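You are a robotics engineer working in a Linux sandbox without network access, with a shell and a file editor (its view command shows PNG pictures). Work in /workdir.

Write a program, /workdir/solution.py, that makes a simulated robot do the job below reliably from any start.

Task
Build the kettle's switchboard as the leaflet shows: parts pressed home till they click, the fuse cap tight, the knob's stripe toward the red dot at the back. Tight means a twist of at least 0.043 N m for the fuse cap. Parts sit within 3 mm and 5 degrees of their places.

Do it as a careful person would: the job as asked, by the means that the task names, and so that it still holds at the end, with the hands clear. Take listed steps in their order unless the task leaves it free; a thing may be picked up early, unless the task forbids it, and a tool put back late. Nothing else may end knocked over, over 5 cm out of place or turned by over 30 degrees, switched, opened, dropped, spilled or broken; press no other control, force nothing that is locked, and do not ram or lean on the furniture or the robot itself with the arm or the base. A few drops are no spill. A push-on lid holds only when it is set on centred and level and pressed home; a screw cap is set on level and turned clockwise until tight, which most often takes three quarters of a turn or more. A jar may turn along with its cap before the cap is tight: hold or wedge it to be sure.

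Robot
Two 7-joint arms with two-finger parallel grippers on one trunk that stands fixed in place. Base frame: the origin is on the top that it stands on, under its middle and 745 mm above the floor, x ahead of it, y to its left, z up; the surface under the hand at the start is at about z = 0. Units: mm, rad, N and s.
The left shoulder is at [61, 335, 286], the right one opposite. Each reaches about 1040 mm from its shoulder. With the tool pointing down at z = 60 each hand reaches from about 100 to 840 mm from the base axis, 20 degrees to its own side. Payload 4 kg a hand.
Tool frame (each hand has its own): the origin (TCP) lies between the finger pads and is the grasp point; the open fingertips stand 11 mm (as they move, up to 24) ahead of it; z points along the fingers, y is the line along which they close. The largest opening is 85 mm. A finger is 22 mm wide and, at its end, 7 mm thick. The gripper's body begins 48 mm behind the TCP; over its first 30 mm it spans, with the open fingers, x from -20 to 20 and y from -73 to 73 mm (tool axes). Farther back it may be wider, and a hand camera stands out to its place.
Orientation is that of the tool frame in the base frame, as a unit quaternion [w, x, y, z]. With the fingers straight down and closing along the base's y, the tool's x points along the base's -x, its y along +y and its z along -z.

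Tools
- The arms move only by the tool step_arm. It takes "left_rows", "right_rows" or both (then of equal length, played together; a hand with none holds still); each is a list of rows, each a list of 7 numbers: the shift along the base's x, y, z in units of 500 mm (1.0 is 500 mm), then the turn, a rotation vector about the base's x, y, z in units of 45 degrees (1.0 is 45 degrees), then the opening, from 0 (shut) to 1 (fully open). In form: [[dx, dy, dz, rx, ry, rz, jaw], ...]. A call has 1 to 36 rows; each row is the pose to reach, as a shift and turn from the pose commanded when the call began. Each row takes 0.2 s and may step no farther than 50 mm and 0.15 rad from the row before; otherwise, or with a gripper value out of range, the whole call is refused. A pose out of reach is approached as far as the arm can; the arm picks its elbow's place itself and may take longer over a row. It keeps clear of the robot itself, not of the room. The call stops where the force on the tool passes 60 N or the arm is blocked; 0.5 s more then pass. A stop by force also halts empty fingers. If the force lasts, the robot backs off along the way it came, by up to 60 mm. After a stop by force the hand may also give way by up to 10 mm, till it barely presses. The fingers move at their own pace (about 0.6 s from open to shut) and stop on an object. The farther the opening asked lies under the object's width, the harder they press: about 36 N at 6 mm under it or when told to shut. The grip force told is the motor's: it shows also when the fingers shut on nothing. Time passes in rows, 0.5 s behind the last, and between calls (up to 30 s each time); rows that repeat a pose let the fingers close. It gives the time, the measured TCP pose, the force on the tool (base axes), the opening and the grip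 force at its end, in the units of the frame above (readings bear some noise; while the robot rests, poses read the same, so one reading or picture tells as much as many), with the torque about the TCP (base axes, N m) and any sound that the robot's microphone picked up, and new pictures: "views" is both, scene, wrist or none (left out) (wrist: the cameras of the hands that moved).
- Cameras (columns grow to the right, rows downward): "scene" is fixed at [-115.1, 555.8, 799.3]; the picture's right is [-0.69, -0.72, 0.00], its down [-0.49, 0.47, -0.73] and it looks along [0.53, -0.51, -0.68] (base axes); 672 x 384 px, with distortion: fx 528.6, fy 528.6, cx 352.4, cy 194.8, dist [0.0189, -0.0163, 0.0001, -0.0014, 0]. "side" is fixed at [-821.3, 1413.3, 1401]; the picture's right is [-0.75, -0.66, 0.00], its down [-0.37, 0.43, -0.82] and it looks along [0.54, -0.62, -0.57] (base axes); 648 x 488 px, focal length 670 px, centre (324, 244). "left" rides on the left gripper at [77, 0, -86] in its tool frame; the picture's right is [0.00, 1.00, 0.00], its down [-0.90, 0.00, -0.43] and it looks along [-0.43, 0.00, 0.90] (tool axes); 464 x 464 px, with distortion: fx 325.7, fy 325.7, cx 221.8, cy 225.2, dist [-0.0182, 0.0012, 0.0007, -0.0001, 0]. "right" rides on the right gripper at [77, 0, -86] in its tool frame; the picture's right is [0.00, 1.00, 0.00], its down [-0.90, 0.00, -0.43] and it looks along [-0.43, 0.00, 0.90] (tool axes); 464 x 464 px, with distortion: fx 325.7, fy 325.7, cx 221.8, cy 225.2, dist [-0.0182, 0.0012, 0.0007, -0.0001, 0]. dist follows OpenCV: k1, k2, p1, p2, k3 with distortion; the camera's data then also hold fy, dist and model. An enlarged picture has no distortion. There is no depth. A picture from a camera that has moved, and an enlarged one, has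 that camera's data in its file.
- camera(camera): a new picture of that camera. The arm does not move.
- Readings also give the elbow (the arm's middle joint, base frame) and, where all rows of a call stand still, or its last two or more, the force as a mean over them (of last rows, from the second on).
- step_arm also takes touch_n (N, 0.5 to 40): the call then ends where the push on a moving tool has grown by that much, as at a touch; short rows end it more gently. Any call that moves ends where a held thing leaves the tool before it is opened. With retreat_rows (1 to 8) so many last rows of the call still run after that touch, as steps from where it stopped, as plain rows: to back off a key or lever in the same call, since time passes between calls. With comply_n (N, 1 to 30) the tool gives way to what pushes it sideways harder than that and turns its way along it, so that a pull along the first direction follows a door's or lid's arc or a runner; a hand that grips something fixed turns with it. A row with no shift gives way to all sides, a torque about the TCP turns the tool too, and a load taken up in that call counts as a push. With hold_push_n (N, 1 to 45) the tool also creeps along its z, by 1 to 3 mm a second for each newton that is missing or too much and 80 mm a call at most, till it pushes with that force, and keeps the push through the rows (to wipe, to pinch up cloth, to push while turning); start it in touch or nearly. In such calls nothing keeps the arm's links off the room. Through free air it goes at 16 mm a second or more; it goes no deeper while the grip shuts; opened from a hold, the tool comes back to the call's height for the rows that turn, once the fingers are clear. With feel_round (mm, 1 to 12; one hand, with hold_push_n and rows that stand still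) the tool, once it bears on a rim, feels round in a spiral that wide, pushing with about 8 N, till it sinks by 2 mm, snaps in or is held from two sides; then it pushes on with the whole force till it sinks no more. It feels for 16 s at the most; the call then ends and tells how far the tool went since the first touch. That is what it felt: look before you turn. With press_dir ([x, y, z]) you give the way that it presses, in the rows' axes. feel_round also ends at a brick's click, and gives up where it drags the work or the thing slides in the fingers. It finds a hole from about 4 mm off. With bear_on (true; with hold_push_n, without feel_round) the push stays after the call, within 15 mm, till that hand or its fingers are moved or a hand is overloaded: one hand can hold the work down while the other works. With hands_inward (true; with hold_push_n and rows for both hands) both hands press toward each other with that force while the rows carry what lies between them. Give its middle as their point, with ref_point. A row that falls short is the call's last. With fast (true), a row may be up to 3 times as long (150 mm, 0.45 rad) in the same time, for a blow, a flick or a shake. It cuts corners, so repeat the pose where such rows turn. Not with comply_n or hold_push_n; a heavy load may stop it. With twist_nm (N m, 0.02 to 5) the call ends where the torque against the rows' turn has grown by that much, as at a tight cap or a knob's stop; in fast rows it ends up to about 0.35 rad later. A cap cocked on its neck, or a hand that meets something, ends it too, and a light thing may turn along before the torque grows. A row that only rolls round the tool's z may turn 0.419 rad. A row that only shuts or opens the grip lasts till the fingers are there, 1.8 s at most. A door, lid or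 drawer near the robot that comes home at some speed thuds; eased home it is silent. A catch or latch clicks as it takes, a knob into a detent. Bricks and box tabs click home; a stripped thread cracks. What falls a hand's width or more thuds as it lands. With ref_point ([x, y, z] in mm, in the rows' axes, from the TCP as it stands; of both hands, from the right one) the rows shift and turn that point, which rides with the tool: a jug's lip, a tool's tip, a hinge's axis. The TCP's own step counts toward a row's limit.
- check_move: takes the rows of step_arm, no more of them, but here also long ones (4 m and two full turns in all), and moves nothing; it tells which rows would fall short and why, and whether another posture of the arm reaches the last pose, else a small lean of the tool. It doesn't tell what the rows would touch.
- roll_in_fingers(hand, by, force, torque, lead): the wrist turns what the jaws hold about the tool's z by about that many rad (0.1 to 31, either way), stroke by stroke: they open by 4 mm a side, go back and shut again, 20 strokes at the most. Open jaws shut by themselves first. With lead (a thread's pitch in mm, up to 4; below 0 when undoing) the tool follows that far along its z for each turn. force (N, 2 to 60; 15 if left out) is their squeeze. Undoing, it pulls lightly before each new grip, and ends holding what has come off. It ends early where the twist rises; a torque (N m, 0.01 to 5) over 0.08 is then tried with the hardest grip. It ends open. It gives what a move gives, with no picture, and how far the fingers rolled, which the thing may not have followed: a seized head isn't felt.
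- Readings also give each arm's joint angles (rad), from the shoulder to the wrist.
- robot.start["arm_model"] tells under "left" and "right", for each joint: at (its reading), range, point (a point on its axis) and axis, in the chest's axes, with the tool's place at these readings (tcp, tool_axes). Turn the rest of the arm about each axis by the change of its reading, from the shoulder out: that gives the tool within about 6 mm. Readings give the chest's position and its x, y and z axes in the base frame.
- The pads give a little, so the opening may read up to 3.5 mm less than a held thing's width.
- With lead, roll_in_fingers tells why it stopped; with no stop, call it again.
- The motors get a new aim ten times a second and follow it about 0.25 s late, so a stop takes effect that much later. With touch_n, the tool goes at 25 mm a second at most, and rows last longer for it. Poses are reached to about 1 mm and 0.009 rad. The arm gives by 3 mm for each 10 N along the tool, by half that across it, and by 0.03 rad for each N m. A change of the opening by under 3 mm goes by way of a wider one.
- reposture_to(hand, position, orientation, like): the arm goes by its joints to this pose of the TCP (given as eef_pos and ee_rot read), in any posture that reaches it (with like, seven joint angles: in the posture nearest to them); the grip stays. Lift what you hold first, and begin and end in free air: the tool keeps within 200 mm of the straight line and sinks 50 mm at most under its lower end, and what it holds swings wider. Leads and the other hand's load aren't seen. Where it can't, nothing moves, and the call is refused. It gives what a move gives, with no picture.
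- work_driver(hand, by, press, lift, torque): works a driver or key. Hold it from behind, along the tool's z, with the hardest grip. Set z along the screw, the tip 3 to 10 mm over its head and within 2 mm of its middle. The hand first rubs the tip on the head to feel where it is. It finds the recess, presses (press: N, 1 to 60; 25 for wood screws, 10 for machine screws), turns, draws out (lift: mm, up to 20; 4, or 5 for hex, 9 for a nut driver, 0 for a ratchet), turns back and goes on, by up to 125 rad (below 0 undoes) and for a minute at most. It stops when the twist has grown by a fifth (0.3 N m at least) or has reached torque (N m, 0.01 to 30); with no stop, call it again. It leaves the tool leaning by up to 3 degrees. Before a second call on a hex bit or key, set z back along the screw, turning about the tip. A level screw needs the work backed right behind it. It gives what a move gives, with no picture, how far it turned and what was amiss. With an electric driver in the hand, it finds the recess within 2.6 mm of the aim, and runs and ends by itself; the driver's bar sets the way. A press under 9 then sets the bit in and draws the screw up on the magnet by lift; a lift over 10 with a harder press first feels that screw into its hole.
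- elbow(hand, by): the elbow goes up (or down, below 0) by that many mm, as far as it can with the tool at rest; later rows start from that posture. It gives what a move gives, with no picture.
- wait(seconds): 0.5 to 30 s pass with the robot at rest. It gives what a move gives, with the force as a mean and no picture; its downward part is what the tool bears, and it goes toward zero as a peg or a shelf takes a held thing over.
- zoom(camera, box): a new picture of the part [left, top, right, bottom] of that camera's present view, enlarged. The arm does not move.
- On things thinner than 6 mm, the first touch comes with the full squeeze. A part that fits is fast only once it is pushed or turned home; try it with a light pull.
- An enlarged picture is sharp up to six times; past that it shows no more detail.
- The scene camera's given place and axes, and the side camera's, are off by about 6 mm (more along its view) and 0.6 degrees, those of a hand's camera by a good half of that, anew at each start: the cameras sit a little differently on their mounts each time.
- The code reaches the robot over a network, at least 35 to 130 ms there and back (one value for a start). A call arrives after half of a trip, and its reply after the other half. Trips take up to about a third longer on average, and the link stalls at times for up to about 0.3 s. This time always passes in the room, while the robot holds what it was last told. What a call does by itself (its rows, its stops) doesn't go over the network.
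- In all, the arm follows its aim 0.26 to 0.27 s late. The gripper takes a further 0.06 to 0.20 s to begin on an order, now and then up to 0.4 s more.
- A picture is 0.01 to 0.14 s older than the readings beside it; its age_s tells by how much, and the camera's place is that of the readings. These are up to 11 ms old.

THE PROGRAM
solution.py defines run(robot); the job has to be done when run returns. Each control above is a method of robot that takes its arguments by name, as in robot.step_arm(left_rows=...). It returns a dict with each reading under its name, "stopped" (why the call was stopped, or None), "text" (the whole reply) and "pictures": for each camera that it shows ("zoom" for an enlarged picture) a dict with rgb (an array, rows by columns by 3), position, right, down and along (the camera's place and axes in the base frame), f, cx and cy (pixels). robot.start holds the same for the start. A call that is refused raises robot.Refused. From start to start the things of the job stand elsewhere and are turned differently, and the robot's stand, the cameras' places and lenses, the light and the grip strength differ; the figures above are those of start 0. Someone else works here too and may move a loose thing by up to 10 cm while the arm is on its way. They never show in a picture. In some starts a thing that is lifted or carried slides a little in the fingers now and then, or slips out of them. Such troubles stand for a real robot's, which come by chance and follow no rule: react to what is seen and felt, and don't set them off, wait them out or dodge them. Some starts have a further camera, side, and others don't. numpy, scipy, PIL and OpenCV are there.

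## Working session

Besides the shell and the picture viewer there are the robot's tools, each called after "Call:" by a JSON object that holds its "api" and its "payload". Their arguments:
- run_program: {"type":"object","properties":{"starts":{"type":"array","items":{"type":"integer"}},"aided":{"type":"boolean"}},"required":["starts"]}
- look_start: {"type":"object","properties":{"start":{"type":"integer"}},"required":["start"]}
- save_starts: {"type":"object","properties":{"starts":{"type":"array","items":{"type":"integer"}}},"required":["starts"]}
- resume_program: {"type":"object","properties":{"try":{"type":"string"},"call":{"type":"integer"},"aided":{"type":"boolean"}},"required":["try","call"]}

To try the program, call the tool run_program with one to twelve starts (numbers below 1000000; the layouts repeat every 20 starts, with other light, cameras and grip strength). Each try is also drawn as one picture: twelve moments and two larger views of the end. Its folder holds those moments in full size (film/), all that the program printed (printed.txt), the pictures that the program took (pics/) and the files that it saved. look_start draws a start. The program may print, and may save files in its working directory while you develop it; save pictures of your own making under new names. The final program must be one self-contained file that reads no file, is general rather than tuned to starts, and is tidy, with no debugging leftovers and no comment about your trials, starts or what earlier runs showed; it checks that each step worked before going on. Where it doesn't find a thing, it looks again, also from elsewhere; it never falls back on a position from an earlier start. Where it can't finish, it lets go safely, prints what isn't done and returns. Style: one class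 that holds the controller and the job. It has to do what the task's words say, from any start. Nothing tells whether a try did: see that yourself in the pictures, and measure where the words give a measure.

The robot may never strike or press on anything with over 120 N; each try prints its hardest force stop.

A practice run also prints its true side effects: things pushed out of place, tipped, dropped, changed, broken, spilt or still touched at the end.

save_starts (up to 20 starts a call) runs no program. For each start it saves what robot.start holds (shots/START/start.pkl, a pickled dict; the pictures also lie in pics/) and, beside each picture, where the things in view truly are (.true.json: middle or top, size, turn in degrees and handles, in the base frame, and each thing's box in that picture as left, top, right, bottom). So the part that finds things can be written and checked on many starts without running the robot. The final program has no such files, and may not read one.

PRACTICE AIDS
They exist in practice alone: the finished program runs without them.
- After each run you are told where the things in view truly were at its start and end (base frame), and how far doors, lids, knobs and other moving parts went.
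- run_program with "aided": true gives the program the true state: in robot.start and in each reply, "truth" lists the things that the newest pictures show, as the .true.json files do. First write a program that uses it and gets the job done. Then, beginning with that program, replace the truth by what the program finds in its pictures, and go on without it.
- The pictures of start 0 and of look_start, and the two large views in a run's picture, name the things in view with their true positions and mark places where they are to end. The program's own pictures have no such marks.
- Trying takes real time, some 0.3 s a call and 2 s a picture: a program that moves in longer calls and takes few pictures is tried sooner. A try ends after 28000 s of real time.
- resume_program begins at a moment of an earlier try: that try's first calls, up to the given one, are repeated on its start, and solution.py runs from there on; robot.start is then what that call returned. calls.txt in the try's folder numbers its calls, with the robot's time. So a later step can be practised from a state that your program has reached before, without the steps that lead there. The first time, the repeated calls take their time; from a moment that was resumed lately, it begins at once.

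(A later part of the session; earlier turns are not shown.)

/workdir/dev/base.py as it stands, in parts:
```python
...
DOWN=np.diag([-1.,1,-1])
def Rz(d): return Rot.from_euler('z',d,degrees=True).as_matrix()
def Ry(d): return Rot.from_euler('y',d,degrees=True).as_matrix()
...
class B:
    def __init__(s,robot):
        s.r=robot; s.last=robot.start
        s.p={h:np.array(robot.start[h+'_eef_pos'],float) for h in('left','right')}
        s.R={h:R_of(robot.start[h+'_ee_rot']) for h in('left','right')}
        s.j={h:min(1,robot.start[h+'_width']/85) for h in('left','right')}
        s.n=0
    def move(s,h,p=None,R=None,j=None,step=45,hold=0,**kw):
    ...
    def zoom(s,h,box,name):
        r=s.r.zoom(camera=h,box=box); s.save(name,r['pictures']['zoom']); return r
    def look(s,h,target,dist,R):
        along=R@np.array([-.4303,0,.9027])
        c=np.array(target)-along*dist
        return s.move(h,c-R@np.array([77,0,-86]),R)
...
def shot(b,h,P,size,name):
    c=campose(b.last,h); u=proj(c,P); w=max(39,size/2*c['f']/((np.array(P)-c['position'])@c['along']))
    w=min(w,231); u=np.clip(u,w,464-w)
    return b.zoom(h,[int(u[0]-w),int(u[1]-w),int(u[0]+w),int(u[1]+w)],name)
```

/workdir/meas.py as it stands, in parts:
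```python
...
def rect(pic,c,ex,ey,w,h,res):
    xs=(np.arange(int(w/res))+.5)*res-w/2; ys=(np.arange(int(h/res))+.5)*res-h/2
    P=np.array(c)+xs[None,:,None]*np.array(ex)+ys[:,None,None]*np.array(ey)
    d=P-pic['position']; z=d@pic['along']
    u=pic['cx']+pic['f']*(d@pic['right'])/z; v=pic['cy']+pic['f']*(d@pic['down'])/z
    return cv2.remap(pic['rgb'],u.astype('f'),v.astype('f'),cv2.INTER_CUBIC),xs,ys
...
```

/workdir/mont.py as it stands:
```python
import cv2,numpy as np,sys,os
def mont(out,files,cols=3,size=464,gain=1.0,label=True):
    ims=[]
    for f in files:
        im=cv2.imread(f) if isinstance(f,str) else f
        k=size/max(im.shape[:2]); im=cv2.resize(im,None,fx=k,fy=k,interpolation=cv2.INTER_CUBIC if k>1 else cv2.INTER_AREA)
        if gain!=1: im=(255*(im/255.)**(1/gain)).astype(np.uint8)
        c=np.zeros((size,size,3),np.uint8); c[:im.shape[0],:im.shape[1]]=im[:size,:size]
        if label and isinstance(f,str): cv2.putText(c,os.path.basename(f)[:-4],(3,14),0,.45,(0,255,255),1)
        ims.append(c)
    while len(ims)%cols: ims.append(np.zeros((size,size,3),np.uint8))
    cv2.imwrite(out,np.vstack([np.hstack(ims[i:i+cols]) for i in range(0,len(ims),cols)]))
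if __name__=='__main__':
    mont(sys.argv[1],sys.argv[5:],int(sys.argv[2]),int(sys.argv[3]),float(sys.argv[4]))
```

```bash
cd /workdir; mkdir -p src; cat > src/a_geom.py <<'E'
import itertools
import re
from types import SimpleNamespace

import cv2
import numpy as np
from scipy.optimize import least_squares, linear_sum_assignment
from scipy.spatial import ConvexHull
from scipy.spatial.transform import Rotation

# ---------------------------------------------------------------- poses (4 x 4, mm)

EX, EY, EZ = np.eye(3)


def unit(v):
    v = np.asarray(v, float)
    return v / (np.linalg.norm(v, axis=-1, keepdims=True) + 1e-12)


def pose(rotation=None, position=(0, 0, 0)):
    T = np.eye(4)
    if rotation is not None:
        T[:3, :3] = rotation
    T[:3, 3] = position
    return T


def shift(x=0.0, y=0.0, z=0.0):
    return pose(None, (x, y, z))


def turn(axis, degrees):
    return pose(Rotation.from_rotvec(unit(axis) * np.radians(degrees)).as_matrix())


def twist(v):
    """The pose for a rotation vector followed by a shift."""
    return pose(cv2.Rodrigues(np.array(v[:3], float))[0], v[3:])


def rotvec(R):
    return Rotation.from_matrix(R[:3, :3]).as_rotvec()


def inverse(T):
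    return pose(T[:3, :3].T, -T[:3, :3].T @ T[:3, 3])


def apply(T, points):
    return np.asarray(points, float) @ T[:3, :3].T + T[:3, 3]


def angle_between(a, b):
    return float(np.degrees(np.arccos(np.clip(unit(a) @ unit(b), -1, 1))))


def gap(A, B):
    """How far two poses lie apart: mm and degrees."""
    return float(np.linalg.norm(A[:3, 3] - B[:3, 3])), float(np.degrees(np.linalg.norm(rotvec(A @ B.T * 0 + pose(A[:3, :3] @ B[:3, :3].T)))))


# ---------------------------------------------------------------- shapes: convex solids and the lines drawn on them

def block(width, depth, low, high, x=0.0, y=0.0):
    return np.array([(x + i * width / 2, y + k * depth / 2, z) for i in (-1, 1) for k in (-1, 1) for z in (low, high)])


def ring(diameter, z, x=0.0, y=0.0, sides=24):
    a = np.arange(sides) * 2 * np.pi / sides
    return np.c_[x + diameter / 2 * np.cos(a), y + diameter / 2 * np.sin(a), np.full(sides, float(z))]


def rod(diameter, low, high, x=0.0, y=0.0, top_diameter=None, sides=24):
    return np.vstack([ring(diameter, low, x, y, sides), ring(top_diameter or diameter, high, x, y, sides)])


def outline(width, depth, z, x=0.0, y=0.0):
    return np.array([(x + i * width / 2, y + k * depth / 2, z) for i, k in ((-1, -1), (1, -1), (1, 1), (-1, 1))])


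def planes_of(points):
    equations = ConvexHull(points).equations
    return equations[np.unique(np.round(equations, 5) + 0.0, axis=0, return_index=True)[1]]


def make_shape(solids, marks=(), spacing=1.5):
    """Sample the edges of convex solids and of closed marks (points, normal, colour) that lie on them."""
    rows = []

    def add(a, b, first, second, smooth, owner):
        length = np.linalg.norm(b - a)
        count = max(1, round(length / spacing))
        for t in (np.arange(count) + 0.5) / count:
            rows.append([*(a + t * (b - a)), *((b - a) / length), *first, *second, smooth, length / count, owner])

    for owner, (points, _) in enumerate(solids):
        hull = ConvexHull(points)
        for i, (corners, neighbours) in enumerate(zip(hull.simplices, hull.neighbors)):
            for opposite, k in enumerate(neighbours):
                first, second = hull.equations[i, :3], hull.equations[k, :3]
                if k > i and first @ second < 0.9999:
                    a, b = points[np.delete(corners, opposite)]
                    add(a, b, first, second, first @ second > 0.8, owner)
    for owner, (points, normal, _) in enumerate(marks, len(solids)):
        for a, b in zip(points, np.roll(points, -1, axis=0)):
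            add(a, b, normal, normal, False, owner)
    rows = np.array(rows)
    corners = np.vstack([points for points, _ in solids])
    return SimpleNamespace(points=rows[:, :3], tangents=rows[:, 3:6], first=rows[:, 6:9], second=rows[:, 9:12],
                           smooth=rows[:, 12] > 0, length=rows[:, 13], owner=rows[:, 14].astype(int),
                           solids=solids, marks=marks, planes=[planes_of(points) for points, _ in solids],
                           corners=corners, middle=(corners.min(0) + corners.max(0)) / 2)


def hidden(points, eye, plane_sets, clearance=0.25):
    """Which points the convex solids hide from the eye."""
    rays = eye - points
    covered = np.zeros(len(points), bool)
    for planes in plane_sets:
        height = points @ planes[:, :3].T + planes[:, 3] + clearance
        slope = rays @ planes[:, :3].T
        t = -height / np.where(np.abs(slope) < 1e-9, 1e-9, slope)
        enter = np.where(slope < 0, t, 0).max(1)
        leave = np.where(slope >= 0, t, 1).min(1)
        covered |= np.maximum(enter, 0) < np.minimum(leave, 1)
    return covered


def moved_planes(T, plane_sets):
    back = inverse(T)
    return [planes @ back for planes in plane_sets]


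# ---------------------------------------------------------------- pictures

def make_view(picture, mount_error=np.eye(4)):
    axes = np.c_[picture["right"], picture["down"], picture["along"]]
    u, _, vt = np.linalg.svd(axes)
    told = pose(u @ vt, picture["position"])
    rgb = np.ascontiguousarray(picture["rgb"])
    tone = cv2.GaussianBlur(np.sqrt(rgb.astype(np.float32) + 6) * 16, (0, 0), 0.8)
    return SimpleNamespace(rgb=rgb, tone=tone, told=told, T=told @ mount_error, f=float(picture["f"]),
                           centre=np.array([picture["cx"], picture["cy"]], float),
                           size=np.array(rgb.shape[1::-1]), screens=[])


def project(view, points):
    local = (np.asarray(points, float) - view.T[:3, 3]) @ view.T[:3, :3]
    depth = np.maximum(local[..., 2:], 1.0)
    return view.centre + view.f * local[..., :2] / depth, depth[..., 0]


def sight_lines(view, pixels):
    pixels = np.asarray(pixels, float)
    local = np.concatenate([(pixels - view.centre) / view.f, np.ones(pixels.shape[:-1] + (1,))], -1)
    return unit(local @ view.T[:3, :3].T)


def on_level(view, pixels, z):
    rays = sight_lines(view, pixels)
    return view.T[:3, 3] + rays * ((z - view.T[2, 3]) / rays[..., 2:])


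def in_picture(view, pixels, margin=2):
    return ((pixels >= margin) & (pixels <= view.size - 1 - margin)).all(-1)


def sample(image, pixels):
    grid = np.ascontiguousarray(pixels, np.float32).reshape(len(pixels), -1, 2)
    values = cv2.remap(image, grid, None, cv2.INTER_LINEAR, borderMode=cv2.BORDER_REPLICATE)
    return values.reshape(pixels.shape[:-1] + image.shape[2:])


def seen_edges(shape, T, view, screens=()):
    """Indices of the edge samples that the view shows, and whether each is on an outline."""
    eye = apply(inverse(T), view.T[:3, 3])
    rays = eye - shape.points
    first, second = (rays * shape.first).sum(1) > 0, (rays * shape.second).sum(1) > 0
    index = np.flatnonzero(np.where(shape.smooth, first ^ second, first | second))
    world = apply(T, shape.points[index])
    keep = in_picture(view, project(view, world)[0], 4) & ~hidden(shape.points[index], eye, shape.planes)
    keep &= ~hidden(world, view.T[:3, 3], [*view.screens, *screens], 0.0)
    index = index[keep]
    return index, (first ^ second)[index]


def match_edges(shape, T, view, index, reach):
    """Look across each predicted edge, up to reach mm, for the likeliest edge in the picture."""
    world = apply(T, shape.points[index])
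    pixels, depth = project(view, world)
    along = project(view, world + 0.1 * shape.tangents[index] @ T[:3, :3].T)[0] - pixels
    scale = view.f / np.median(depth)
    weight = shape.length[index] * np.minimum(1, np.linalg.norm(along, axis=1) / (0.1 * scale))
    along = unit(along)
    across = along[:, ::-1] * (-1, 1)
    span = int(np.ceil(reach * scale)) + 2
    steps = np.arange(-span - 1, span + 2)
    grid = (pixels[:, None, None] + steps[:, None, None] * across[:, None, None]
            + np.array([-1.5, 0, 1.5])[:, None] * along[:, None, None])
    tone = sample(view.tone, grid)
    profile = tone.mean(2)
    slope = np.linalg.norm(profile[:, 2:] - profile[:, :-2], axis=2) / 2
    drift = np.linalg.norm(tone[:, 1:-1, 2] - tone[:, 1:-1, 0], axis=2) / 3
    inner = slope[:, 1:-1]
    peak = (inner >= slope[:, :-2]) & (inner > slope[:, 2:]) & (drift[:, 1:-1] < 0.7 * inner)
    strength = peak * inner ** 2 / (inner ** 2 + 25)
    best = (strength * np.exp(-0.5 * (steps[2:-2] / (0.6 * span)) ** 2)).argmax(1)
    rows = np.arange(len(best))
    before, at, after = (slope[rows, best + k] for k in range(3))
    offset = steps[2:-2][best] + np.clip(0.5 * (before - after) / np.minimum(before - 2 * at + after, -1e-6), -0.5, 0.5)
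    return SimpleNamespace(world=world, pixels=pixels, across=across, offset=offset, depth=depth, scale=scale,
                           strength=strength[rows, best], weight=weight, index=index)


def fit_pose(shape, T, views, reaches=(3, 2, 1.2, 0.8, 0.5), stiffness=(0.02, 0.02, 0.02, 0.02, 0.02, 0.02), screens=()):
    """Move a shape till its edges lie on those in the views; stiffness holds its turn and shift (base axes) back."""
    start = T
    hold = np.array(stiffness, float) * (20, 20, 20, 1, 1, 1)
    for reach in reaches:
        middle = apply(T, shape.middle)
        slopes, errors, weights = [], [], []
        for view in views:
            index, _ = seen_edges(shape, T, view, screens)
            if len(index) < 3:
                continue
            m = match_edges(shape, T, view, index, reach)
            tilt = ((m.pixels - view.centre) * m.across).sum(1) / view.f
            push = np.c_[m.across, -tilt] @ view.T[:3, :3].T
            slopes.append(np.c_[np.cross(m.world - middle, push), push])
            errors.append(m.offset * m.depth / view.f)
            weights.append(m.strength * m.weight)
        if not slopes:
            break
        J, error, weight = np.vstack(slopes), np.concatenate(errors), np.concatenate(weights)
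        gone = np.r_[rotvec(T[:3, :3] @ start[:3, :3].T), middle - apply(start, shape.middle)]
        step = np.zeros(6)
        for width in (0.6, 0.4, 0.25, 0.2):
            w = weight / (1 + ((error - J @ step) / (width * reach)) ** 2) ** 2
            step = np.linalg.solve(J.T @ (J * w[:, None]) + np.diag(hold ** 2 + (40, 40, 40, 0.1, 0.1, 0.1)),
                                   J.T @ (w * error) - hold ** 2 * gone)
        T = pose(None, middle) @ twist(step) @ pose(None, -middle) @ T
    return T


def edge_support(shape, T, views, tolerance=0.35, screens=()):
    """The share of the predicted edges that the views confirm, and the length that was looked at."""
    found = total = 0.0
    for view in views:
        index, rim = seen_edges(shape, T, view, screens)
        if len(index) < 3:
            continue
        m = match_edges(shape, T, view, index, tolerance)
        weight = m.weight * np.where(rim | (m.index >= 0) & (shape.owner[index] >= len(shape.solids)), 1.0, 0.4)
        width = max(tolerance * m.scale, 0.8)
        found += (weight * m.strength * np.exp(-0.5 * (m.offset / width) ** 2)).sum()
        total += weight.sum()
    return found / (total + 1e-6), total
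E
cat > dbg.py <<'E'
import sys,pickle,glob
src=''.join(open(f).read()+'\n\n' for f in sorted(glob.glob('/workdir/src/*.py')))
open('/workdir/lib.py','w').write(src)
sys.path.insert(0,'/workdir')
from lib import *
from mont import mont
np.set_printoptions(precision=3,suppress=True,linewidth=170)
def overlay(view,items,k=2,gain=1.3):
    im=cv2.resize((255*(view.rgb[:,:,::-1]/255.)**(1/gain)).astype(np.uint8),None,fx=k,fy=k,interpolation=cv2.INTER_CUBIC)
    for shape,T in items:
        idx,rim=seen_edges(shape,T,view)
        uv,_=project(view,apply(T,shape.points[idx]))
        for p in uv: cv2.circle(im,(int(((p[0]+.5)*k-.5)*16),int(((p[1]+.5)*k-.5)*16)),16,(255,0,255),-1,cv2.LINE_AA,4)
    return im
E
cat > /tmp/c1.py <<'E'
import sys; sys.path.insert(0,'/workdir')
from dbg import *
import time
def case_shape(L=248,W=66,n=18.6,w=40.6,wall=4.0,D=34.6):
    ws=[n,n,n,w,n,w,w]; x=-(sum(ws)+6*wall)/2; marks=[]
    for a in ws: marks.append((outline(a,D,0,x+a/2),EZ,'')); x+=a+wall
    return make_shape([(block(L,W,-0.6,0),'')],marks,2.5)
if __name__=='__main__':
  log=pickle.load(open('runs/006_start0/log.pkl','rb'))
  S=case_shape(); T0=shift(380,-10,59)@turn(EZ,-90)
  res=[]
  for e in log[:24]:
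    v=make_view(e['pic'],shift(0,0,-6)); t=time.time()
    T=fit_pose(S,T0,[v],reaches=(4,3,2,1.2,.8,.5,.4,.4))
    r=e['r']; h=e['h']
    print(e['k'],np.round(edge_support(S,T,[v])[0],2),T[:3,3],np.degrees(rotvec(T@inverse(T0))),'read-cmd',np.array(r[h+'_eef_pos'])-e['cp'],'cam-cmd',v.told[:3,3]-e['cp']-e['cR']@[77,0,-86],round(time.time()-t,2))
    if e['pic2'] : print('     ',np.array(e['w'][h+'_eef_pos'])-r[h+'_eef_pos'],e['pic2']['position']-e['pic']['position'])
    if e['k']==6: cv2.imwrite('/tmp/a.png',overlay(v,[(S,T)]))
E
python3 /tmp/c1.py
```

```text
0 0.96 [377.912 -10.252  57.059] [ 0.247  0.069 -0.106] read-cmd [-0.794  1.447  0.622] cam-cmd [-0.094  0.947  2.122] 0.04
      [-0.2  0.1  0.5] [-0.1  0.   0.5]
1 0.97 [377.985  -9.862  57.143] [-0.017  0.022 -0.146] read-cmd [0.602 0.225 0.48 ] cam-cmd [1.402 0.125 1.68 ] 0.03
2 0.97 [377.549  -9.972  57.499] [ 0.194 -0.396 -0.131] read-cmd [ 1.648 -1.352 -3.368] cam-cmd [ 2.538 -1.845 -1.255] 0.03
3 0.95 [378.891 -10.203  56.874] [ 0.085  0.284 -0.108] read-cmd [ 1.31   1.455 -1.252] cam-cmd [2.144 1.124 0.182] 0.03
4 0.45 [377.366  -8.043  68.137] [-7.869 -0.91  -0.851] read-cmd [ 0.343  0.471 -1.477] cam-cmd [ 0.99   0.118 -0.777] 0.03
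      [ 0.1 -0.5 -0.1] [ 0.1 -0.6  0.1]
5 0.89 [378.829 -12.206  56.834] [ 0.069  0.27  -0.114] read-cmd [-0.272 -0.156 -0.643] cam-cmd [ 0.275 -0.608  0.357] 0.04
6 0.95 [378.259 -12.349  57.33 ] [ 0.057 -0.344 -0.15 ] read-cmd [-2.11   0.221 -0.377] cam-cmd [-0.8   -0.071  1.269] 0.04
7 0.91 [377.873 -12.549  57.885] [ 0.041 -0.514 -0.186] read-cmd [-0.175  0.642 -0.614] cam-cmd [0.778 0.594 0.928] 0.05
8 0.69 [380.131  -9.07   56.491] [-0.335  0.655 -0.073] read-cmd [ 0.8   -0.362  0.172] cam-cmd [ 1.    -0.362  0.672] 0.03
      [-0.6  0.8 -0.9] [0.  0.5 0. ]
9 0.75 [380.486  -9.091  57.245] [-0.239  0.456 -0.148] read-cmd [-1.8    1.281  0.741] cam-cmd [-1.1    1.281  2.441] 0.03
10 0.72 [380.763  -9.72   58.095] [-0.231 -0.103 -0.173] read-cmd [-0.6    1.169 -0.044] cam-cmd [-0.086  0.927  1.584] 0.03
11 0.63 [380.699  -8.729  57.356] [-0.076  0.382 -0.143] read-cmd [ 0.3    1.136 -0.555] cam-cmd [1.302 1.245 1.121] 0.03
12 0.97 [377.7   -10.032  57.489] [ 0.153 -0.106 -0.147] read-cmd [ 1.621 -0.623  0.032] cam-cmd [ 2.221 -1.023  1.632] 0.03
      [-0.4  0.5  0.2] [-0.2  0.3 -0.1]
13 0.97 [378.076 -10.447  57.047] [ 0.103 -0.167 -0.145] read-cmd [ 1.505  0.314 -1.385] cam-cmd [ 2.205 -0.286 -0.085] 0.04
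14 0.97 [378.178 -10.569  57.065] [ 0.208 -0.004 -0.145] read-cmd [ 0.81   0.439 -0.851] cam-cmd [ 1.562 -0.247  0.873] 0.04
15 0.95 [378.99  -10.26   56.615] [ 0.151  0.186 -0.119] read-cmd [-0.823  0.468 -1.427] cam-cmd [0.45  0.376 0.054] 0.03
16 0.96 [378.931  -8.325  57.275] [ 0.183 -0.391 -0.139] read-cmd [-0.126  0.161  0.039] cam-cmd [ 0.221 -0.186  1.239] 0.04
      [-0.4  0.3  0.9] [ 0.  -0.2  0.7]
17 0.65 [378.478  -8.349  57.971] [ 0.165 -5.055 -0.115] read-cmd [-1.916  1.536  1.26 ] cam-cmd [-1.169  0.989  2.56 ] 0.03
18 0.96 [378.805  -7.734  57.27 ] [ 0.225 -0.476 -0.13 ] read-cmd [-0.321 -1.047 -0.092] cam-cmd [ 0.86  -1.055  1.213] 0.03
19 0.97 [378.731  -8.585  56.886] [ 0.339 -0.176 -0.08 ] read-cmd [-1.301 -0.716  0.196] cam-cmd [-0.076 -1.559  1.925] 0.03
20 0.69 [380.682 -11.432  57.008] [ 0.298  0.089 -0.066] read-cmd [ 0.6   -0.869 -0.845] cam-cmd [ 1.4   -1.969  0.955] 0.03
      [-0.1  0.5 -0.1] [-0.3  0.4 -0.2]
21 0.71 [380.741 -11.561  57.049] [ 0.288  0.206 -0.111] read-cmd [ 0.1   -0.702  0.741] cam-cmd [ 0.8   -1.902  2.541] 0.04
22 0.62 [381.46   -8.576  57.738] [ 0.025 -0.064 -0.091] read-cmd [ 1.4   -0.617  0.406] cam-cmd [ 2.251 -1.228  1.557] 0.03
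23 0.65 [380.128 -11.012  58.05 ] [ 0.223  0.863 -0.198] read-cmd [-1.3   -0.419  0.023] cam-cmd [-0.919 -1.151  1.579] 0.03
```

View /tmp/a.png

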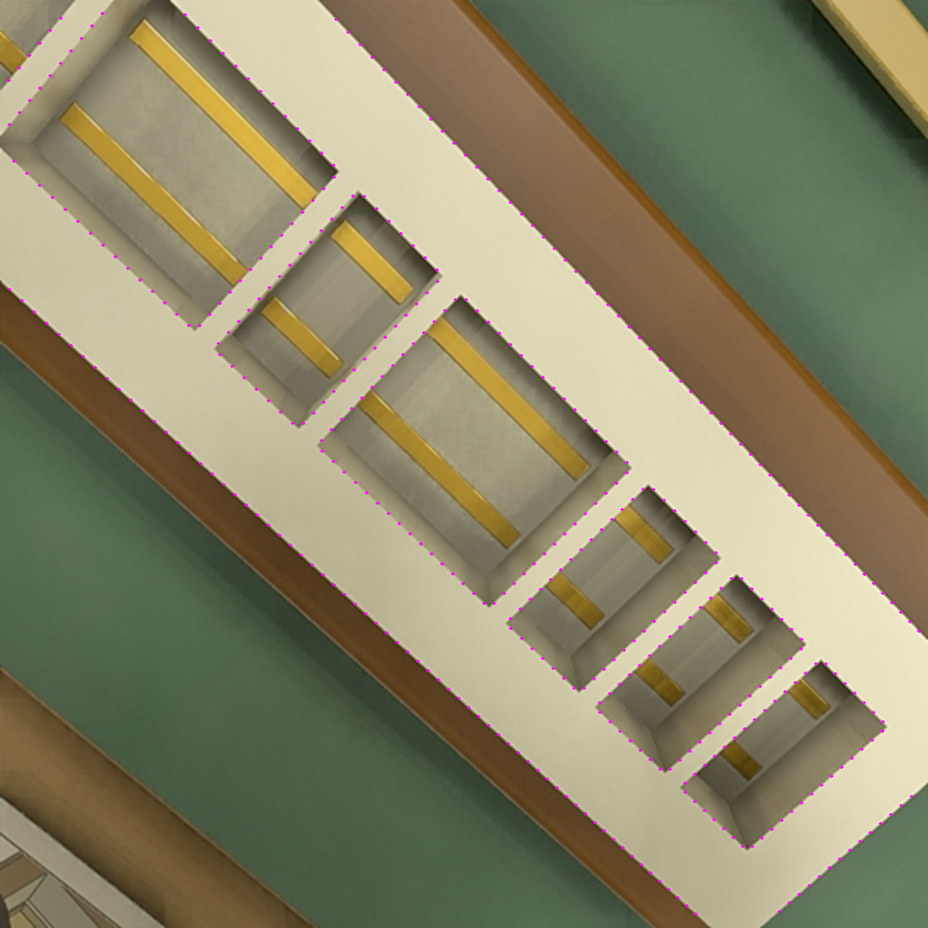

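```bash
cd /workdir; cat > /tmp/c2.py <<'E'
import sys; sys.path.insert(0,'/workdir'); sys.path.insert(0,'/tmp')
from dbg import *
from c1 import case_shape
log=pickle.load(open('runs/006_start0/log.pkl','rb'))
def R_of(q): return Rotation.from_quat([q[1],q[2],q[3],q[0]]).as_matrix()
def cal(es,dims,freedims=True,key='pic'):
    views=[make_view(e[key] or e['pic']) for e in es]
    x=np.r_[0,0,0,0,0,-5, 0,0,0,0,0,0, dims]
    T0=shift(380,-10,59)@turn(EZ,-90)
    for reach in (5,4,3,2,1.2,.8,.6,.5,.5):
        S=case_shape(*x[12:]); T=T0@twist(x[6:12]); ms=[]
        for v in views:
            v.T=v.told@twist(x[:6]); idx,_=seen_edges(S,T,v); ms.append(match_edges(S,T,v,idx,reach))
        dP=[]
        for k in range(6):
            d=x[12:].copy(); d[k]+=.01; S2=case_shape(*d); dP.append((S2.points-S.points)/.01)
        x0=x.copy()
        def f(x):
            P=S.points+np.tensordot(x[12:]-x0[12:],dP,1); out=[]
            for v,m in zip(views,ms):
                v.T=v.told@twist(x[:6]); uv,dep=project(v,apply(T0@twist(x[6:12]),P[m.index]))
                out.append((((uv-m.pixels)*m.across).sum(1)-m.offset)*m.depth/v.f*np.sqrt(m.strength))
            return np.concatenate(out+[(x[12:]-dims)*(0.01 if freedims and reach<1.5 else 100)])
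        r=least_squares(f,x,loss='cauchy',f_scale=reach/4,x_scale='jac',max_nfev=8); x=r.x
    print('mount',np.degrees(x[:3]),x[3:6],'case',(T0@twist(x[6:12]))[:3,3],np.degrees(x[6:9]),'dims',x[12:],'res',np.median(np.abs(r.fun)))
    return x,views,T0@twist(x[6:12])
dims=np.array([248.2,66,18.6,40.6,4.,34.6])
x,views,T=cal(log[:24],dims)
S=case_shape(*x[12:])
for v,e in zip(views,log):
    v.T=v.told@twist(x[:6])
    T1=fit_pose(S,T,[v],reaches=(.8,.5,.4),stiffness=(9,9,9,0,0,0))
    h=e['h']; Tt=pose(R_of(e['r'][h+'_ee_rot']),e['r'][h+'_eef_pos']); M=inverse(Tt)@v.told
    print(e['k'],np.round(edge_support(S,T1,[v])[0],2),T1[:3,3]-T[:3,3],M[:3,3],np.degrees(rotvec(M)),np.degrees(rotvec(Tt@pose(e['cR']).T)))
cal(log[24:],x[12:],False)
for sub in ([0,8,20],[1,9,21],[2,10,22],[3,11,23,7],[0,1,8,9,20,21]): cal([log[i] for i in sub],x[12:],False)
E
python3 /tmp/c2.py
```

```text
mount [-0.075 -0.073 -0.199] [ 0.323  3.617 -7.849] case [380.649 -10.319  60.308] [-0.138  0.033  0.013] dims [248.058  66.135  18.48   40.518   4.108  34.485] res 0.06743005913195248
0 0.96 [0.038 0.078 0.113] [ 76.475  -0.675 -87.346] [-20.106 -19.948  88.342] [-0.115  0.115  0.   ]
1 0.98 [-0.084  0.237 -0.126] [ 76.2     0.074 -87.2  ] [-19.934 -20.022  88.369] [0.115 0.    0.   ]
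2 0.98 [-0.066 -0.062  0.323] [ 76.422  -0.559 -88.018] [-20.09  -19.955  88.358] [-0.117  0.127 -0.005]
3 0.94 [-0.148 -0.272  0.112] [ 75.733  -0.399 -87.277] [-19.884 -20.012  88.329] [ 0.214 -0.029 -0.26 ]
4 0.97 [-0.219 -0.004 -0.093] [ 76.858  -0.829 -86.64 ] [-20.094 -19.963  88.35 ] [-0.106 -0.044  0.028]
5 0.9 [ 0.074  0.06  -0.317] [ 76.543  -0.783 -87.343] [-19.969 -19.917  88.421] [ 0.194 -0.168 -0.078]
6 0.97 [ 0.107 -0.074  0.077] [ 76.729  -0.959 -87.488] [-20.048 -19.977  88.333] [-0.072  0.207 -0.035]
7 0.95 [0.006 0.085 0.028] [ 76.855  -0.651 -87.607] [-19.949 -19.996  88.449] [-0.079  0.     0.082]
8 0.98 [-0.626  0.039 -0.652] [ 76.754  -0.662 -86.716] [-20.083 -19.753  88.254] [ 0.162 -0.162 -0.162]
9 0.96 [-0.104  0.031 -0.075] [ 77.   -0.7 -87.7] [-19.984 -19.913  88.421] [0. 0. 0.]
10 0.97 [ 0.082 -0.02   0.001] [ 77.929  -0.734 -87.219] [-20.043 -20.074  88.318] [-0.213 -0.091 -0.009]
11 0.98 [0.202 0.055 0.091] [ 76.995  -0.905 -87.415] [-19.984 -19.967  88.471] [-0.164 -0.056  0.15 ]
12 0.98 [-0.346  0.09   0.174] [ 76.4  -0.4 -87.6] [-20.041 -19.976  88.616] [0. 0. 0.]
13 0.97 [ 0.02  -0.184 -0.082] [ 76.124  -0.578 -87.454] [-19.89  -19.953  88.344] [ 0.115 -0.115 -0.115]
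14 0.97 [-0.072 -0.032  0.151] [ 76.076  -0.531 -87.604] [-19.966 -19.977  88.404] [ 0.202 -0.018  0.02 ]
15 0.94 [ 0.125  0.014 -0.084] [ 75.419  -0.316 -87.141] [-19.893 -19.924  88.375] [-0.081 -0.001 -0.06 ]
16 0.98 [0.104 0.033 0.15 ] [ 76.348   0.029 -87.341] [-20.041 -19.919  88.377] [-0.044 -0.106 -0.028]
17 0.93 [-0.026  0.005 -0.117] [ 75.923   0.171 -87.44 ] [-19.983 -19.96   88.375] [-0.044 -0.106 -0.028]
18 0.97 [-0.069  0.095 -0.023] [ 76.343   0.713 -87.171] [-19.972 -20.04   88.369] [ 0.039  0.076 -0.179]
19 0.98 [-0.004 -0.315  0.179] [ 75.648   0.117 -87.508] [-19.982 -19.998  88.434] [-0.042  0.204  0.038]
20 0.95 [ 0.012  0.104 -0.076] [ 76.274   0.709 -87.476] [-19.934 -19.916  88.309] [ 0.243 -0.081 -0.162]
21 0.97 [ 0.049 -0.07  -0.067] [ 76.172   0.824 -87.476] [-19.927 -19.936  88.323] [ 0.243 -0.081 -0.   ]
22 0.95 [ 0.116 -0.123 -0.078] [ 76.645   0.941 -86.99 ] [-20.045 -20.028  88.296] [ 0.085  0.009 -0.018]
23 0.97 [-0.076 -0.125  0.163] [ 76.636   0.127 -87.751] [-20.04  -19.952  88.37 ] [-0.038 -0.064 -0.144]
mount [-0.404 -0.383 -0.204] [-2.013 -1.663  2.814] case [379.842  -9.829  58.817] [-0.004  0.072  0.02 ] dims [248.468  66.405  18.4    40.419   4.217  34.485] res 0.09014907682043519
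mount [-0.254 -0.364  0.392] [  1.204 -17.3    34.715] case [380.412 -10.112  12.815] [ 0.283  0.135 -0.594] dims [248.058  66.135  18.48   40.517   4.152  34.485] res 0.02818092695730144
mount [-0.107 -0.621  1.244] [   2.514   73.335 -160.407] case [380.351  -8.675 227.988] [-0.013  0.02  -1.528] dims [248.058  66.135  18.48   40.517   4.108  34.485] res 0.01828430150628781
mount [-0.18   0.057 -0.496] [ 0.218  3.582 -9.673] case [380.391 -10.385  62.205] [0.012 0.068 0.341] dims [248.058  66.135  18.48   40.517   4.108  34.485] res 0.021406762353796908
mount [-0.14  -0.116  0.011] [ 0.438  3.269 -8.187] case [380.463 -10.399  60.642] [-0.223  0.026 -0.189] dims [248.058  66.135  18.48   40.517   4.108  34.485] res 0.03614306870930397
mount [-0.188 -0.158 -0.219] [ 0.576 -4.519  8.209] case [380.588 -10.248  42.387] [0.035 0.036 0.015] dims [248.058  66.135  18.48   40.517   4.121  34.485] res 0.043203182792594
```

```bash
cd /workdir; cat > dev/e3.py <<'E'
def brief(r,h):
    return [l for l in r['text'].split('\n') if not l.startswith(('left_','right_','chest')) or l.startswith((h+'_joint',h+'_eef_pos',h+'_force',h+'_width',h+'_grasp'))]
def quat(R):
    q=Rot.from_matrix(R).as_quat(); return [float(q[3]),*map(float,q[:3])]
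def run(robot):
    b=B(robot); h='right'
    b.move(h,[300,-290,150],DOWN)
    print('small moves')
    for d in ([0,0,0],[0,0,0],[0,0,0],[.5,0,0],[.5,0,0],[0,.5,0],[0,.5,0],[0,0,-2],[0,0,-2],[0,0,-5],[0,0,-5],[0,0,-10],[0,0,-10],[0,0,-20]):
        r=b.move(h,b.p[h]+d,hold=1); e=np.array(r[h+'_eef_pos'])-b.p[h]
        r2=robot.wait(seconds=1); print('   err',e.round(1),(np.array(r2[h+'_eef_pos'])-b.p[h]).round(1))
    for w in (85,70,60,50,40,25,10,0):
        b.move(h,[300,-290,45],j=w/85,hold=3)
        r=b.move(h,[300,-290,10],touch_n=3,step=3); print(w,brief(r,h))
        r=robot.wait(seconds=.5); print(w,brief(r,h))
    b.move(h,[300,-290,200],j=1)
    for p,R,like in (([380,-10,170],Rz(90)@DOWN,[.8,.5,0,1.6,0,1,.8]),([380,-10,170],Rz(-90)@DOWN,[.8,.5,0,1.6,0,1,-2.3]),([380,-400,170],Rz(180)@DOWN,[-.2,.5,0,1.6,0,1,-1.7]),([300,-400,250],DOWN,[-.2,.5,0,1.6,0,1,1.3])):
        try:
            r=robot.reposture_to(hand=h,position=p,orientation=quat(R),like=like); print(p,brief(r,h))
            b.p[h]=np.array(p,float); b.R[h]=R
            r=b.move(h,b.p[h]+[0,0,-10],hold=1)
        except robot.Refused as e: print('refused',e)
    # view the right gripper with the left camera
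    b.move(h,[330,-60,200],Rz(0)@DOWN)
    R=Rz(-90)@Ry(-65)@DOWN
    r=b.look('left',[330,-60,260],330,R); print(brief(r,'left'))
    for yaw in (0,90):
        for w in (85,40,0):
            b.move(h,[330,-60,200],Rz(yaw)@DOWN,j=w/85,hold=4)
            z=shot(b,'left',[330,-60,270],260,f'g_{yaw}_{w}'); pickle.dump(b.last,open(f'g_{yaw}_{w}_r.pkl','wb'))
            b.zoom('right',[0,0,464,464],f'own_{yaw}_{w}')
E
cat dev/base.py dev/e3.py > solution.py
```

```text
(no output)
```

Call:
{"api": "run_program", "payload": {"starts": [0], "aided": true}}

```text
start 0: the program ran to its end; ended at 142 s after 82 calls; force stops 0; side effects: none; picture: runs/007_start0/film.png
truly, at the start (base frame, mm): fuse middle [435.0, 300.0, 27.0], turned -90.0 degrees; fuse holder middle [531.0, 170.0, 19.0], turned -51.0 degrees; pilot lamp middle [224.0, -214.0, 26.0], turned -64.0 degrees; red switch middle [342.0, -228.0, 26.0], turned 14.0 degrees; three-pin socket middle [489.0, 315.0, 25.0], turned 88.0 degrees; white switch middle [198.0, 206.0, 26.0], turned -34.0 degrees; two-pin socket middle [483.0, 385.0, 16.0], turned 70.0 degrees; timer unit middle [443.0, -255.0, 30.0], turned 48.0 degrees; cover frame middle [255.0, -10.0, 24.0], turned -90.0 degrees; fuse cap middle [418.0, 328.0, 20.0], turned -97.0 degrees; timer knob middle [283.0, -394.0, 9.0], turned -89.0 degrees; night light middle [476.0, -362.0, 34.0], turned -108.0 degrees; switchboard case middle [380.0, -10.0, 34.0], turned -90.0 degrees; green work board middle [340.0, -10.0, 14.0], turned -90.0 degrees; leaflet middle [610.0, -110.0, 133.0], turned -90.0 degrees
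truly, at the end (base frame, mm): fuse middle [435.0, 300.0, 27.0], turned -90.0 degrees; fuse holder middle [531.0, 170.0, 19.0], turned -51.0 degrees; pilot lamp middle [224.0, -214.0, 26.0], turned -64.0 degrees; red switch middle [342.0, -228.0, 26.0], turned 14.0 degrees; three-pin socket middle [489.0, 315.0, 25.0], turned 88.0 degrees; two-pin socket middle [483.0, 385.0, 16.0], turned 70.0 degrees; timer unit middle [443.0, -255.0, 30.0], turned 48.0 degrees; cover frame middle [255.0, -10.0, 24.0], turned -90.0 degrees; fuse cap middle [418.0, 328.0, 20.0], turned -97.0 degrees; timer knob middle [283.0, -394.0, 9.0], turned -89.0 degrees; night light middle [476.0, -362.0, 34.0], turned -108.0 degrees; switchboard case middle [380.0, -10.0, 34.0], turned -90.0 degrees; green work board middle [340.0, -10.0, 14.0], turned -90.0 degrees; leaflet middle [610.0, -110.0, 133.0], turned -90.0 degrees
ged by as much as was asked; the commanded pose now lies on the row's line, as far along as the tool got"]
0 ['time_s: 78.0', 'right_eef_pos: [300.7, -290.6, 33.1]', 'right_force: [-0.2, 0.4, 0.4]', 'right_width: 0.2', 'right_grasp_force: 29.0', 'right_joint angles: [0.073, 0.51, -0.112, 2.505, 0.4, 0.141, 2.576]']
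right [ 300. -290.  200.] -> [300.2, -289.6, 198.2] [-0.6, -0.6, -0.3] 85.3 None
[380, -10, 170] ['time_s: 93.7', 'right_eef_pos: [379.7, -9.8, 169.4]', 'right_force: [-0.1, 0.6, -0.1]', 'right_width: 85.3', 'right_grasp_force: 0.1', 'right_joint angles: [1.513, 0.75, 1.232, 1.73, -0.754, 1.223, -1.653]']
right [380. -10. 160.] -> [380.5, -11.0, 160.2] [0.2, 0.2, 0.5] 85.3 None
[380, -10, 170] ['time_s: 103.0', 'right_eef_pos: [380.0, -10.3, 170.2]', 'right_force: [-0.1, 0.8, 0.5]', 'right_width: 85.3', 'right_grasp_force: 0.1', 'right_joint angles: [0.056, 1.08, -1.569, 1.672, 1.084, 1.518, -0.145]']
right [380. -10. 160.] -> [379.8, -10.2, 159.7] [0.1, -0.2, -0.1] 85.3 None
[380, -400, 170] ['time_s: 107.9', 'right_eef_pos: [379.9, -400.4, 169.6]', 'right_force: [-0.6, -0.5, 0.1]', 'right_width: 85.3', 'right_grasp_force: 0.0', 'right_joint angles: [-1.112, 0.56, -1.265, 2.059, 0.644, 1.004, -0.487]']
right [ 380. -400.  160.] -> [379.6, -399.5, 160.3] [0.4, -0.3, -0.4] 85.3 None
[300, -400, 250] ['time_s: 118.5', 'right_eef_pos: [300.2, -400.2, 250.3]', 'right_force: [0.5, -0.2, -0.1]', 'right_width: 85.3', 'right_grasp_force: 0.1', 'right_joint angles: [1.492, -0.654, 1.124, 2.149, 0.597, 1.353, 2.529]']
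right [ 300. -400.  240.] -> [300.0, -400.6, 239.8] [0.2, -0.5, 0.2] 85.3 None
right [330. -60. 200.] -> [330.7, -58.8, 200.2] [0.1, -0.3, 0.1] 85.3 None
left [330.  159.5 290.6] -> [329.9, 159.4, 289.1] [-0.2, 0.0, 0.2] 85.5 None
['time_s: 125.6', 'left_eef_pos: [329.9, 159.4, 289.1]', 'left_force: [-0.2, 0.0, 0.2]', 'left_width: 85.5', 'left_grasp_force: 0.2', 'left_joint angles: [-0.058, 0.314, 0.412, 2.295, -1.042, 1.511, -0.449]', "left joints allow a turn about the tool's z of: [3.491, -2.618]"]
right [330. -60. 200.] -> [330.8, -59.3, 200.5] [0.0, 1.3, -0.5] 85.3 None
right [330. -60. 200.] -> [330.8, -59.3, 200.4] [0.4, 0.3, -0.6] 40.1 None
right [330. -60. 200.] -> [330.8, -59.3, 200.4] [0.1, -0.6, 0.8] 0.0 None
right [330. -60. 200.] -> [329.5, -59.7, 200.7] [0.0, 0.0, 0.2] 85.2 None
right [330. -60. 200.] -> [329.5, -59.7, 200.7] [-0.2, 0.5, -0.3] 39.7 None
right [330. -60. 200.] -> [329.5, -59.7, 200.7] [0.8, 0.4, -0.7] 0.0 None
```

```bash
cd /workdir; cut -c1-600 runs/007_start0/printed.txt | grep -v '^\(right\|left\) \[' | head -48; cd runs/007_start0;  python3 ../../mont.py /tmp/a.png 3 464 1.3 g_0_85.png g_0_40.png g_0_0.png g_90_85.png g_90_40.png g_90_0.png own_90_85.png own_90_40.png own_90_0.png
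```

```text
small moves
   err [-0.5 -1.2 -0.4] [-0.5 -1.2 -0.3]
   err [-0.5 -1.2 -0.3] [-0.5 -1.2 -0.3]
   err [-0.5 -1.2 -0.3] [-0.5 -1.2 -0.3]
   err [-0.2 -0.4 -0.6] [-0.2 -0.4 -0.6]
   err [ 0.1 -0.9 -0.2] [ 0.  -0.9 -0.2]
   err [-0.1 -0.2 -0.4] [-0.1 -0.2 -0.4]
   err [-0.1 -0.7 -0.4] [-0.1 -0.7 -0.4]
   err [-0.1 -0.6 -0.5] [ 0.  -0.6 -0.4]
   err [-1.   0.2  0.4] [-0.9  0.2  0.5]
   err [-0.6  0.  -0.1] [-0.4  0.1  0. ]
   err [-0.1  0.2 -0.6] [ 0.   0.3 -0.6]
   err [0.1 0.  0. ] [0.1 0.1 0.1]
   err [-0.6  0.4 -0.4] [-0.5  0.4 -0.3]
   err [-0.5  0.3 -0.3] [-0.3  0.4 -0.1]
85 ['time_s: 44.8', 'right_eef_pos: [299.3, -290.3, 19.9]', 'right_force: [1.5, -0.2, 0.5]', 'right_width: 85.1', 'right_grasp_force: 0.2', 'right_joint angles: [0.129, 0.559, -0.04, 2.519, 0.311, 0.068, 2.669]', "right joints allow a turn about the tool's z of: [6.283, -1.396]", "stopped in row 10 (right hand): the force on the tool changed by as much as was asked; the commanded pose now lies on the row's line, as far along as the tool got"]
85 ['time_s: 45.9', 'right_eef_pos: [299.3, -290.3, 19.9]', 'right_force: [-0.8, 1.2, 1.0]', 'right_width: 85.1', 'right_grasp_force: 0.3', 'right_joint angles: [0.129, 0.559, -0.04, 2.519, 0.311, 0.068, 2.669]']
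70 ['time_s: 49.7', 'right_eef_pos: [300.7, -290.3, 25.4]', 'right_force: [-0.3, 0.2, 1.4]', 'right_width: 70.2', 'right_grasp_force: 0.3', 'right_joint angles: [0.112, 0.538, -0.063, 2.51, 0.328, 0.101, 2.649]', "right joints allow a turn about the tool's z of: [6.283, -1.396]", "stopped in row 8 (right hand): the force on the tool changed by as much as was asked; the commanded pose now lies on the row's line, as far along as the tool got"]
70 ['time_s: 50.8', 'right_eef_pos: [300.7, -290.2, 25.4]', 'right_force: [-0.5, -0.2, 1.0]', 'right_width: 70.2', 'right_grasp_force: 0.0', 'right_joint angles: [0.112, 0.538, -0.063, 2.51, 0.328, 0.099, 2.649]']
60 ['time_s: 54.4', 'right_eef_pos: [300.7, -289.4, 27.9]', 'right_force: [0.4, 0.1, 0.2]', 'right_width: 60.4', 'right_grasp_force: 0.1', 'right_joint angles: [0.105, 0.529, -0.075, 2.508, 0.34, 0.113, 2.632]', "right joints allow a turn about the tool's z of: [6.283, -1.396]", "stopped in row 8 (right hand): the force on the tool changed by as much as was asked; the commanded pose now lies on the row's line, as far along as the tool got"]
60 ['time_s: 55.5', 'right_eef_pos: [300.6, -289.4, 27.9]', 'right_force: [0.3, -0.1, 0.2]', 'right_width: 60.4', 'right_grasp_force: 0.1', 'right_joint angles: [0.105, 0.529, -0.075, 2.508, 0.34, 0.113, 2.634]']
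50 ['time_s: 59.1', 'right_eef_pos: [300.2, -289.9, 30.0]', 'right_force: [-0.2, 0.0, 0.1]', 'right_width: 50.2', 'right_grasp_force: 0.0', 'right_joint angles: [0.096, 0.52, -0.086, 2.51, 0.356, 0.122, 2.62]', "right joints allow a turn about the tool's z of: [6.283, -1.396]", "stopped in row 7 (right hand): the force on the tool changed by as much as was asked; the commanded pose now lies on the row's line, as far along as the tool got"]
50 ['time_s: 60.2', 'right_eef_pos: [300.2, -290.0, 30.0]', 'right_force: [-0.3, 1.2, -0.4]', 'right_width: 50.2', 'right_grasp_force: 0.2', 'right_joint angles: [0.094, 0.52, -0.086, 2.51, 0.356, 0.122, 2.62]']
40 ['time_s: 63.6', 'right_eef_pos: [299.5, -290.8, 31.5]', 'right_force: [-0.2, -0.3, 0.3]', 'right_width: 39.9', 'right_grasp_force: 0.2', 'right_joint angles: [0.086, 0.515, -0.094, 2.51, 0.368, 0.127, 2.609]', "right joints allow a turn about the tool's z of: [6.283, -1.396]", "stopped in row 6 (right hand): the force on the tool changed by as much as was asked; the commanded pose now lies on the row's line, as far along as the tool got"]
40 ['time_s: 64.7', 'right_eef_pos: [298.7, -290.1, 31.6]', 'right_force: [-0.2, 0.2, 0.1]', 'right_width: 39.9', 'right_grasp_force: 0.0', 'right_joint angles: [0.091, 0.513, -0.093, 2.512, 0.368, 0.126, 2.606]']
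25 ['time_s: 68.0', 'right_eef_pos: [299.8, -289.6, 32.9]', 'right_force: [0.9, -0.6, 0.5]', 'right_width: 24.9', 'right_grasp_force: 0.0', 'right_joint angles: [0.082, 0.51, -0.103, 2.506, 0.377, 0.138, 2.594]', "right joints allow a turn about the tool's z of: [6.283, -1.396]", "stopped in row 6 (right hand): the force on the tool changed by as much as was asked; the commanded pose now lies on the row's line, as far along as the tool got"]
25 ['time_s: 69.2', 'right_eef_pos: [299.8, -289.6, 32.9]', 'right_force: [-0.9, -0.1, 0.7]', 'right_width: 24.9', 'right_grasp_force: 0.0', 'right_joint angles: [0.084, 0.51, -0.103, 2.508, 0.377, 0.136, 2.594]']
10 ['time_s: 72.5', 'right_eef_pos: [299.4, -289.8, 33.4]', 'right_force: [0.2, -0.7, 0.5]', 'right_width: 9.9', 'right_grasp_force: 0.1', 'right_joint angles: [0.08, 0.508, -0.108, 2.508, 0.387, 0.14, 2.583]', "right joints allow a turn about the tool's z of: [6.283, -1.396]", "stopped in row 6 (right hand): the force on the tool changed by as much as was asked; the commanded pose now lies on the row's line, as far along as the tool got"]
10 ['time_s: 73.6', 'right_eef_pos: [299.4, -289.7, 33.4]', 'right_force: [0.4, 0.4, 0.7]', 'right_width: 9.9', 'right_grasp_force: 0.2', 'right_joint angles: [0.08, 0.508, -0.106, 2.508, 0.387, 0.14, 2.583]']
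0 ['time_s: 76.9', 'right_eef_pos: [300.6, -290.5, 33.1]', 'right_force: [-0.1, 0.3, 0.5]', 'right_width: 0.2', 'right_grasp_force: 26.0', 'right_joint angles: [0.073, 0.51, -0.112, 2.505, 0.4, 0.141, 2.576]', "right joints allow a turn about the tool's z of: [6.283, -1.396]", "stopped in row 6 (right hand): the force on the tool changed by as much as was asked; the commanded pose now lies on the row's line, as far along as the tool got"]
0 ['time_s: 78.0', 'right_eef_pos: [300.7, -290.6, 33.1]', 'right_force: [-0.2, 0.4, 0.4]', 'right_width: 0.2', 'right_grasp_force: 29.0', 'right_joint angles: [0.073, 0.51, -0.112, 2.505, 0.4, 0.141, 2.576]']
[380, -10, 170] ['time_s: 93.7', 'right_eef_pos: [379.7, -9.8, 169.4]', 'right_force: [-0.1, 0.6, -0.1]', 'right_width: 85.3', 'right_grasp_force: 0.1', 'right_joint angles: [1.513, 0.75, 1.232, 1.73, -0.754, 1.223, -1.653]']
[380, -10, 170] ['time_s: 103.0', 'right_eef_pos: [380.0, -10.3, 170.2]', 'right_force: [-0.1, 0.8, 0.5]', 'right_width: 85.3', 'right_grasp_force: 0.1', 'right_joint angles: [0.056, 1.08, -1.569, 1.672, 1.084, 1.518, -0.145]']
[380, -400, 170] ['time_s: 107.9', 'right_eef_pos: [379.9, -400.4, 169.6]', 'right_force: [-0.6, -0.5, 0.1]', 'right_width: 85.3', 'right_grasp_force: 0.0', 'right_joint angles: [-1.112, 0.56, -1.265, 2.059, 0.644, 1.004, -0.487]']
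[300, -400, 250] ['time_s: 118.5', 'right_eef_pos: [300.2, -400.2, 250.3]', 'right_force: [0.5, -0.2, -0.1]', 'right_width: 85.3', 'right_grasp_force: 0.1', 'right_joint angles: [1.492, -0.654, 1.124, 2.149, 0.597, 1.353, 2.529]']
['time_s: 125.6', 'left_eef_pos: [329.9, 159.4, 289.1]', 'left_force: [-0.2, 0.0, 0.2]', 'left_width: 85.5', 'left_grasp_force: 0.2', 'left_joint angles: [-0.058, 0.314, 0.412, 2.295, -1.042, 1.511, -0.449]', "left joints allow a turn about the tool's z of: [3.491, -2.618]"]
```

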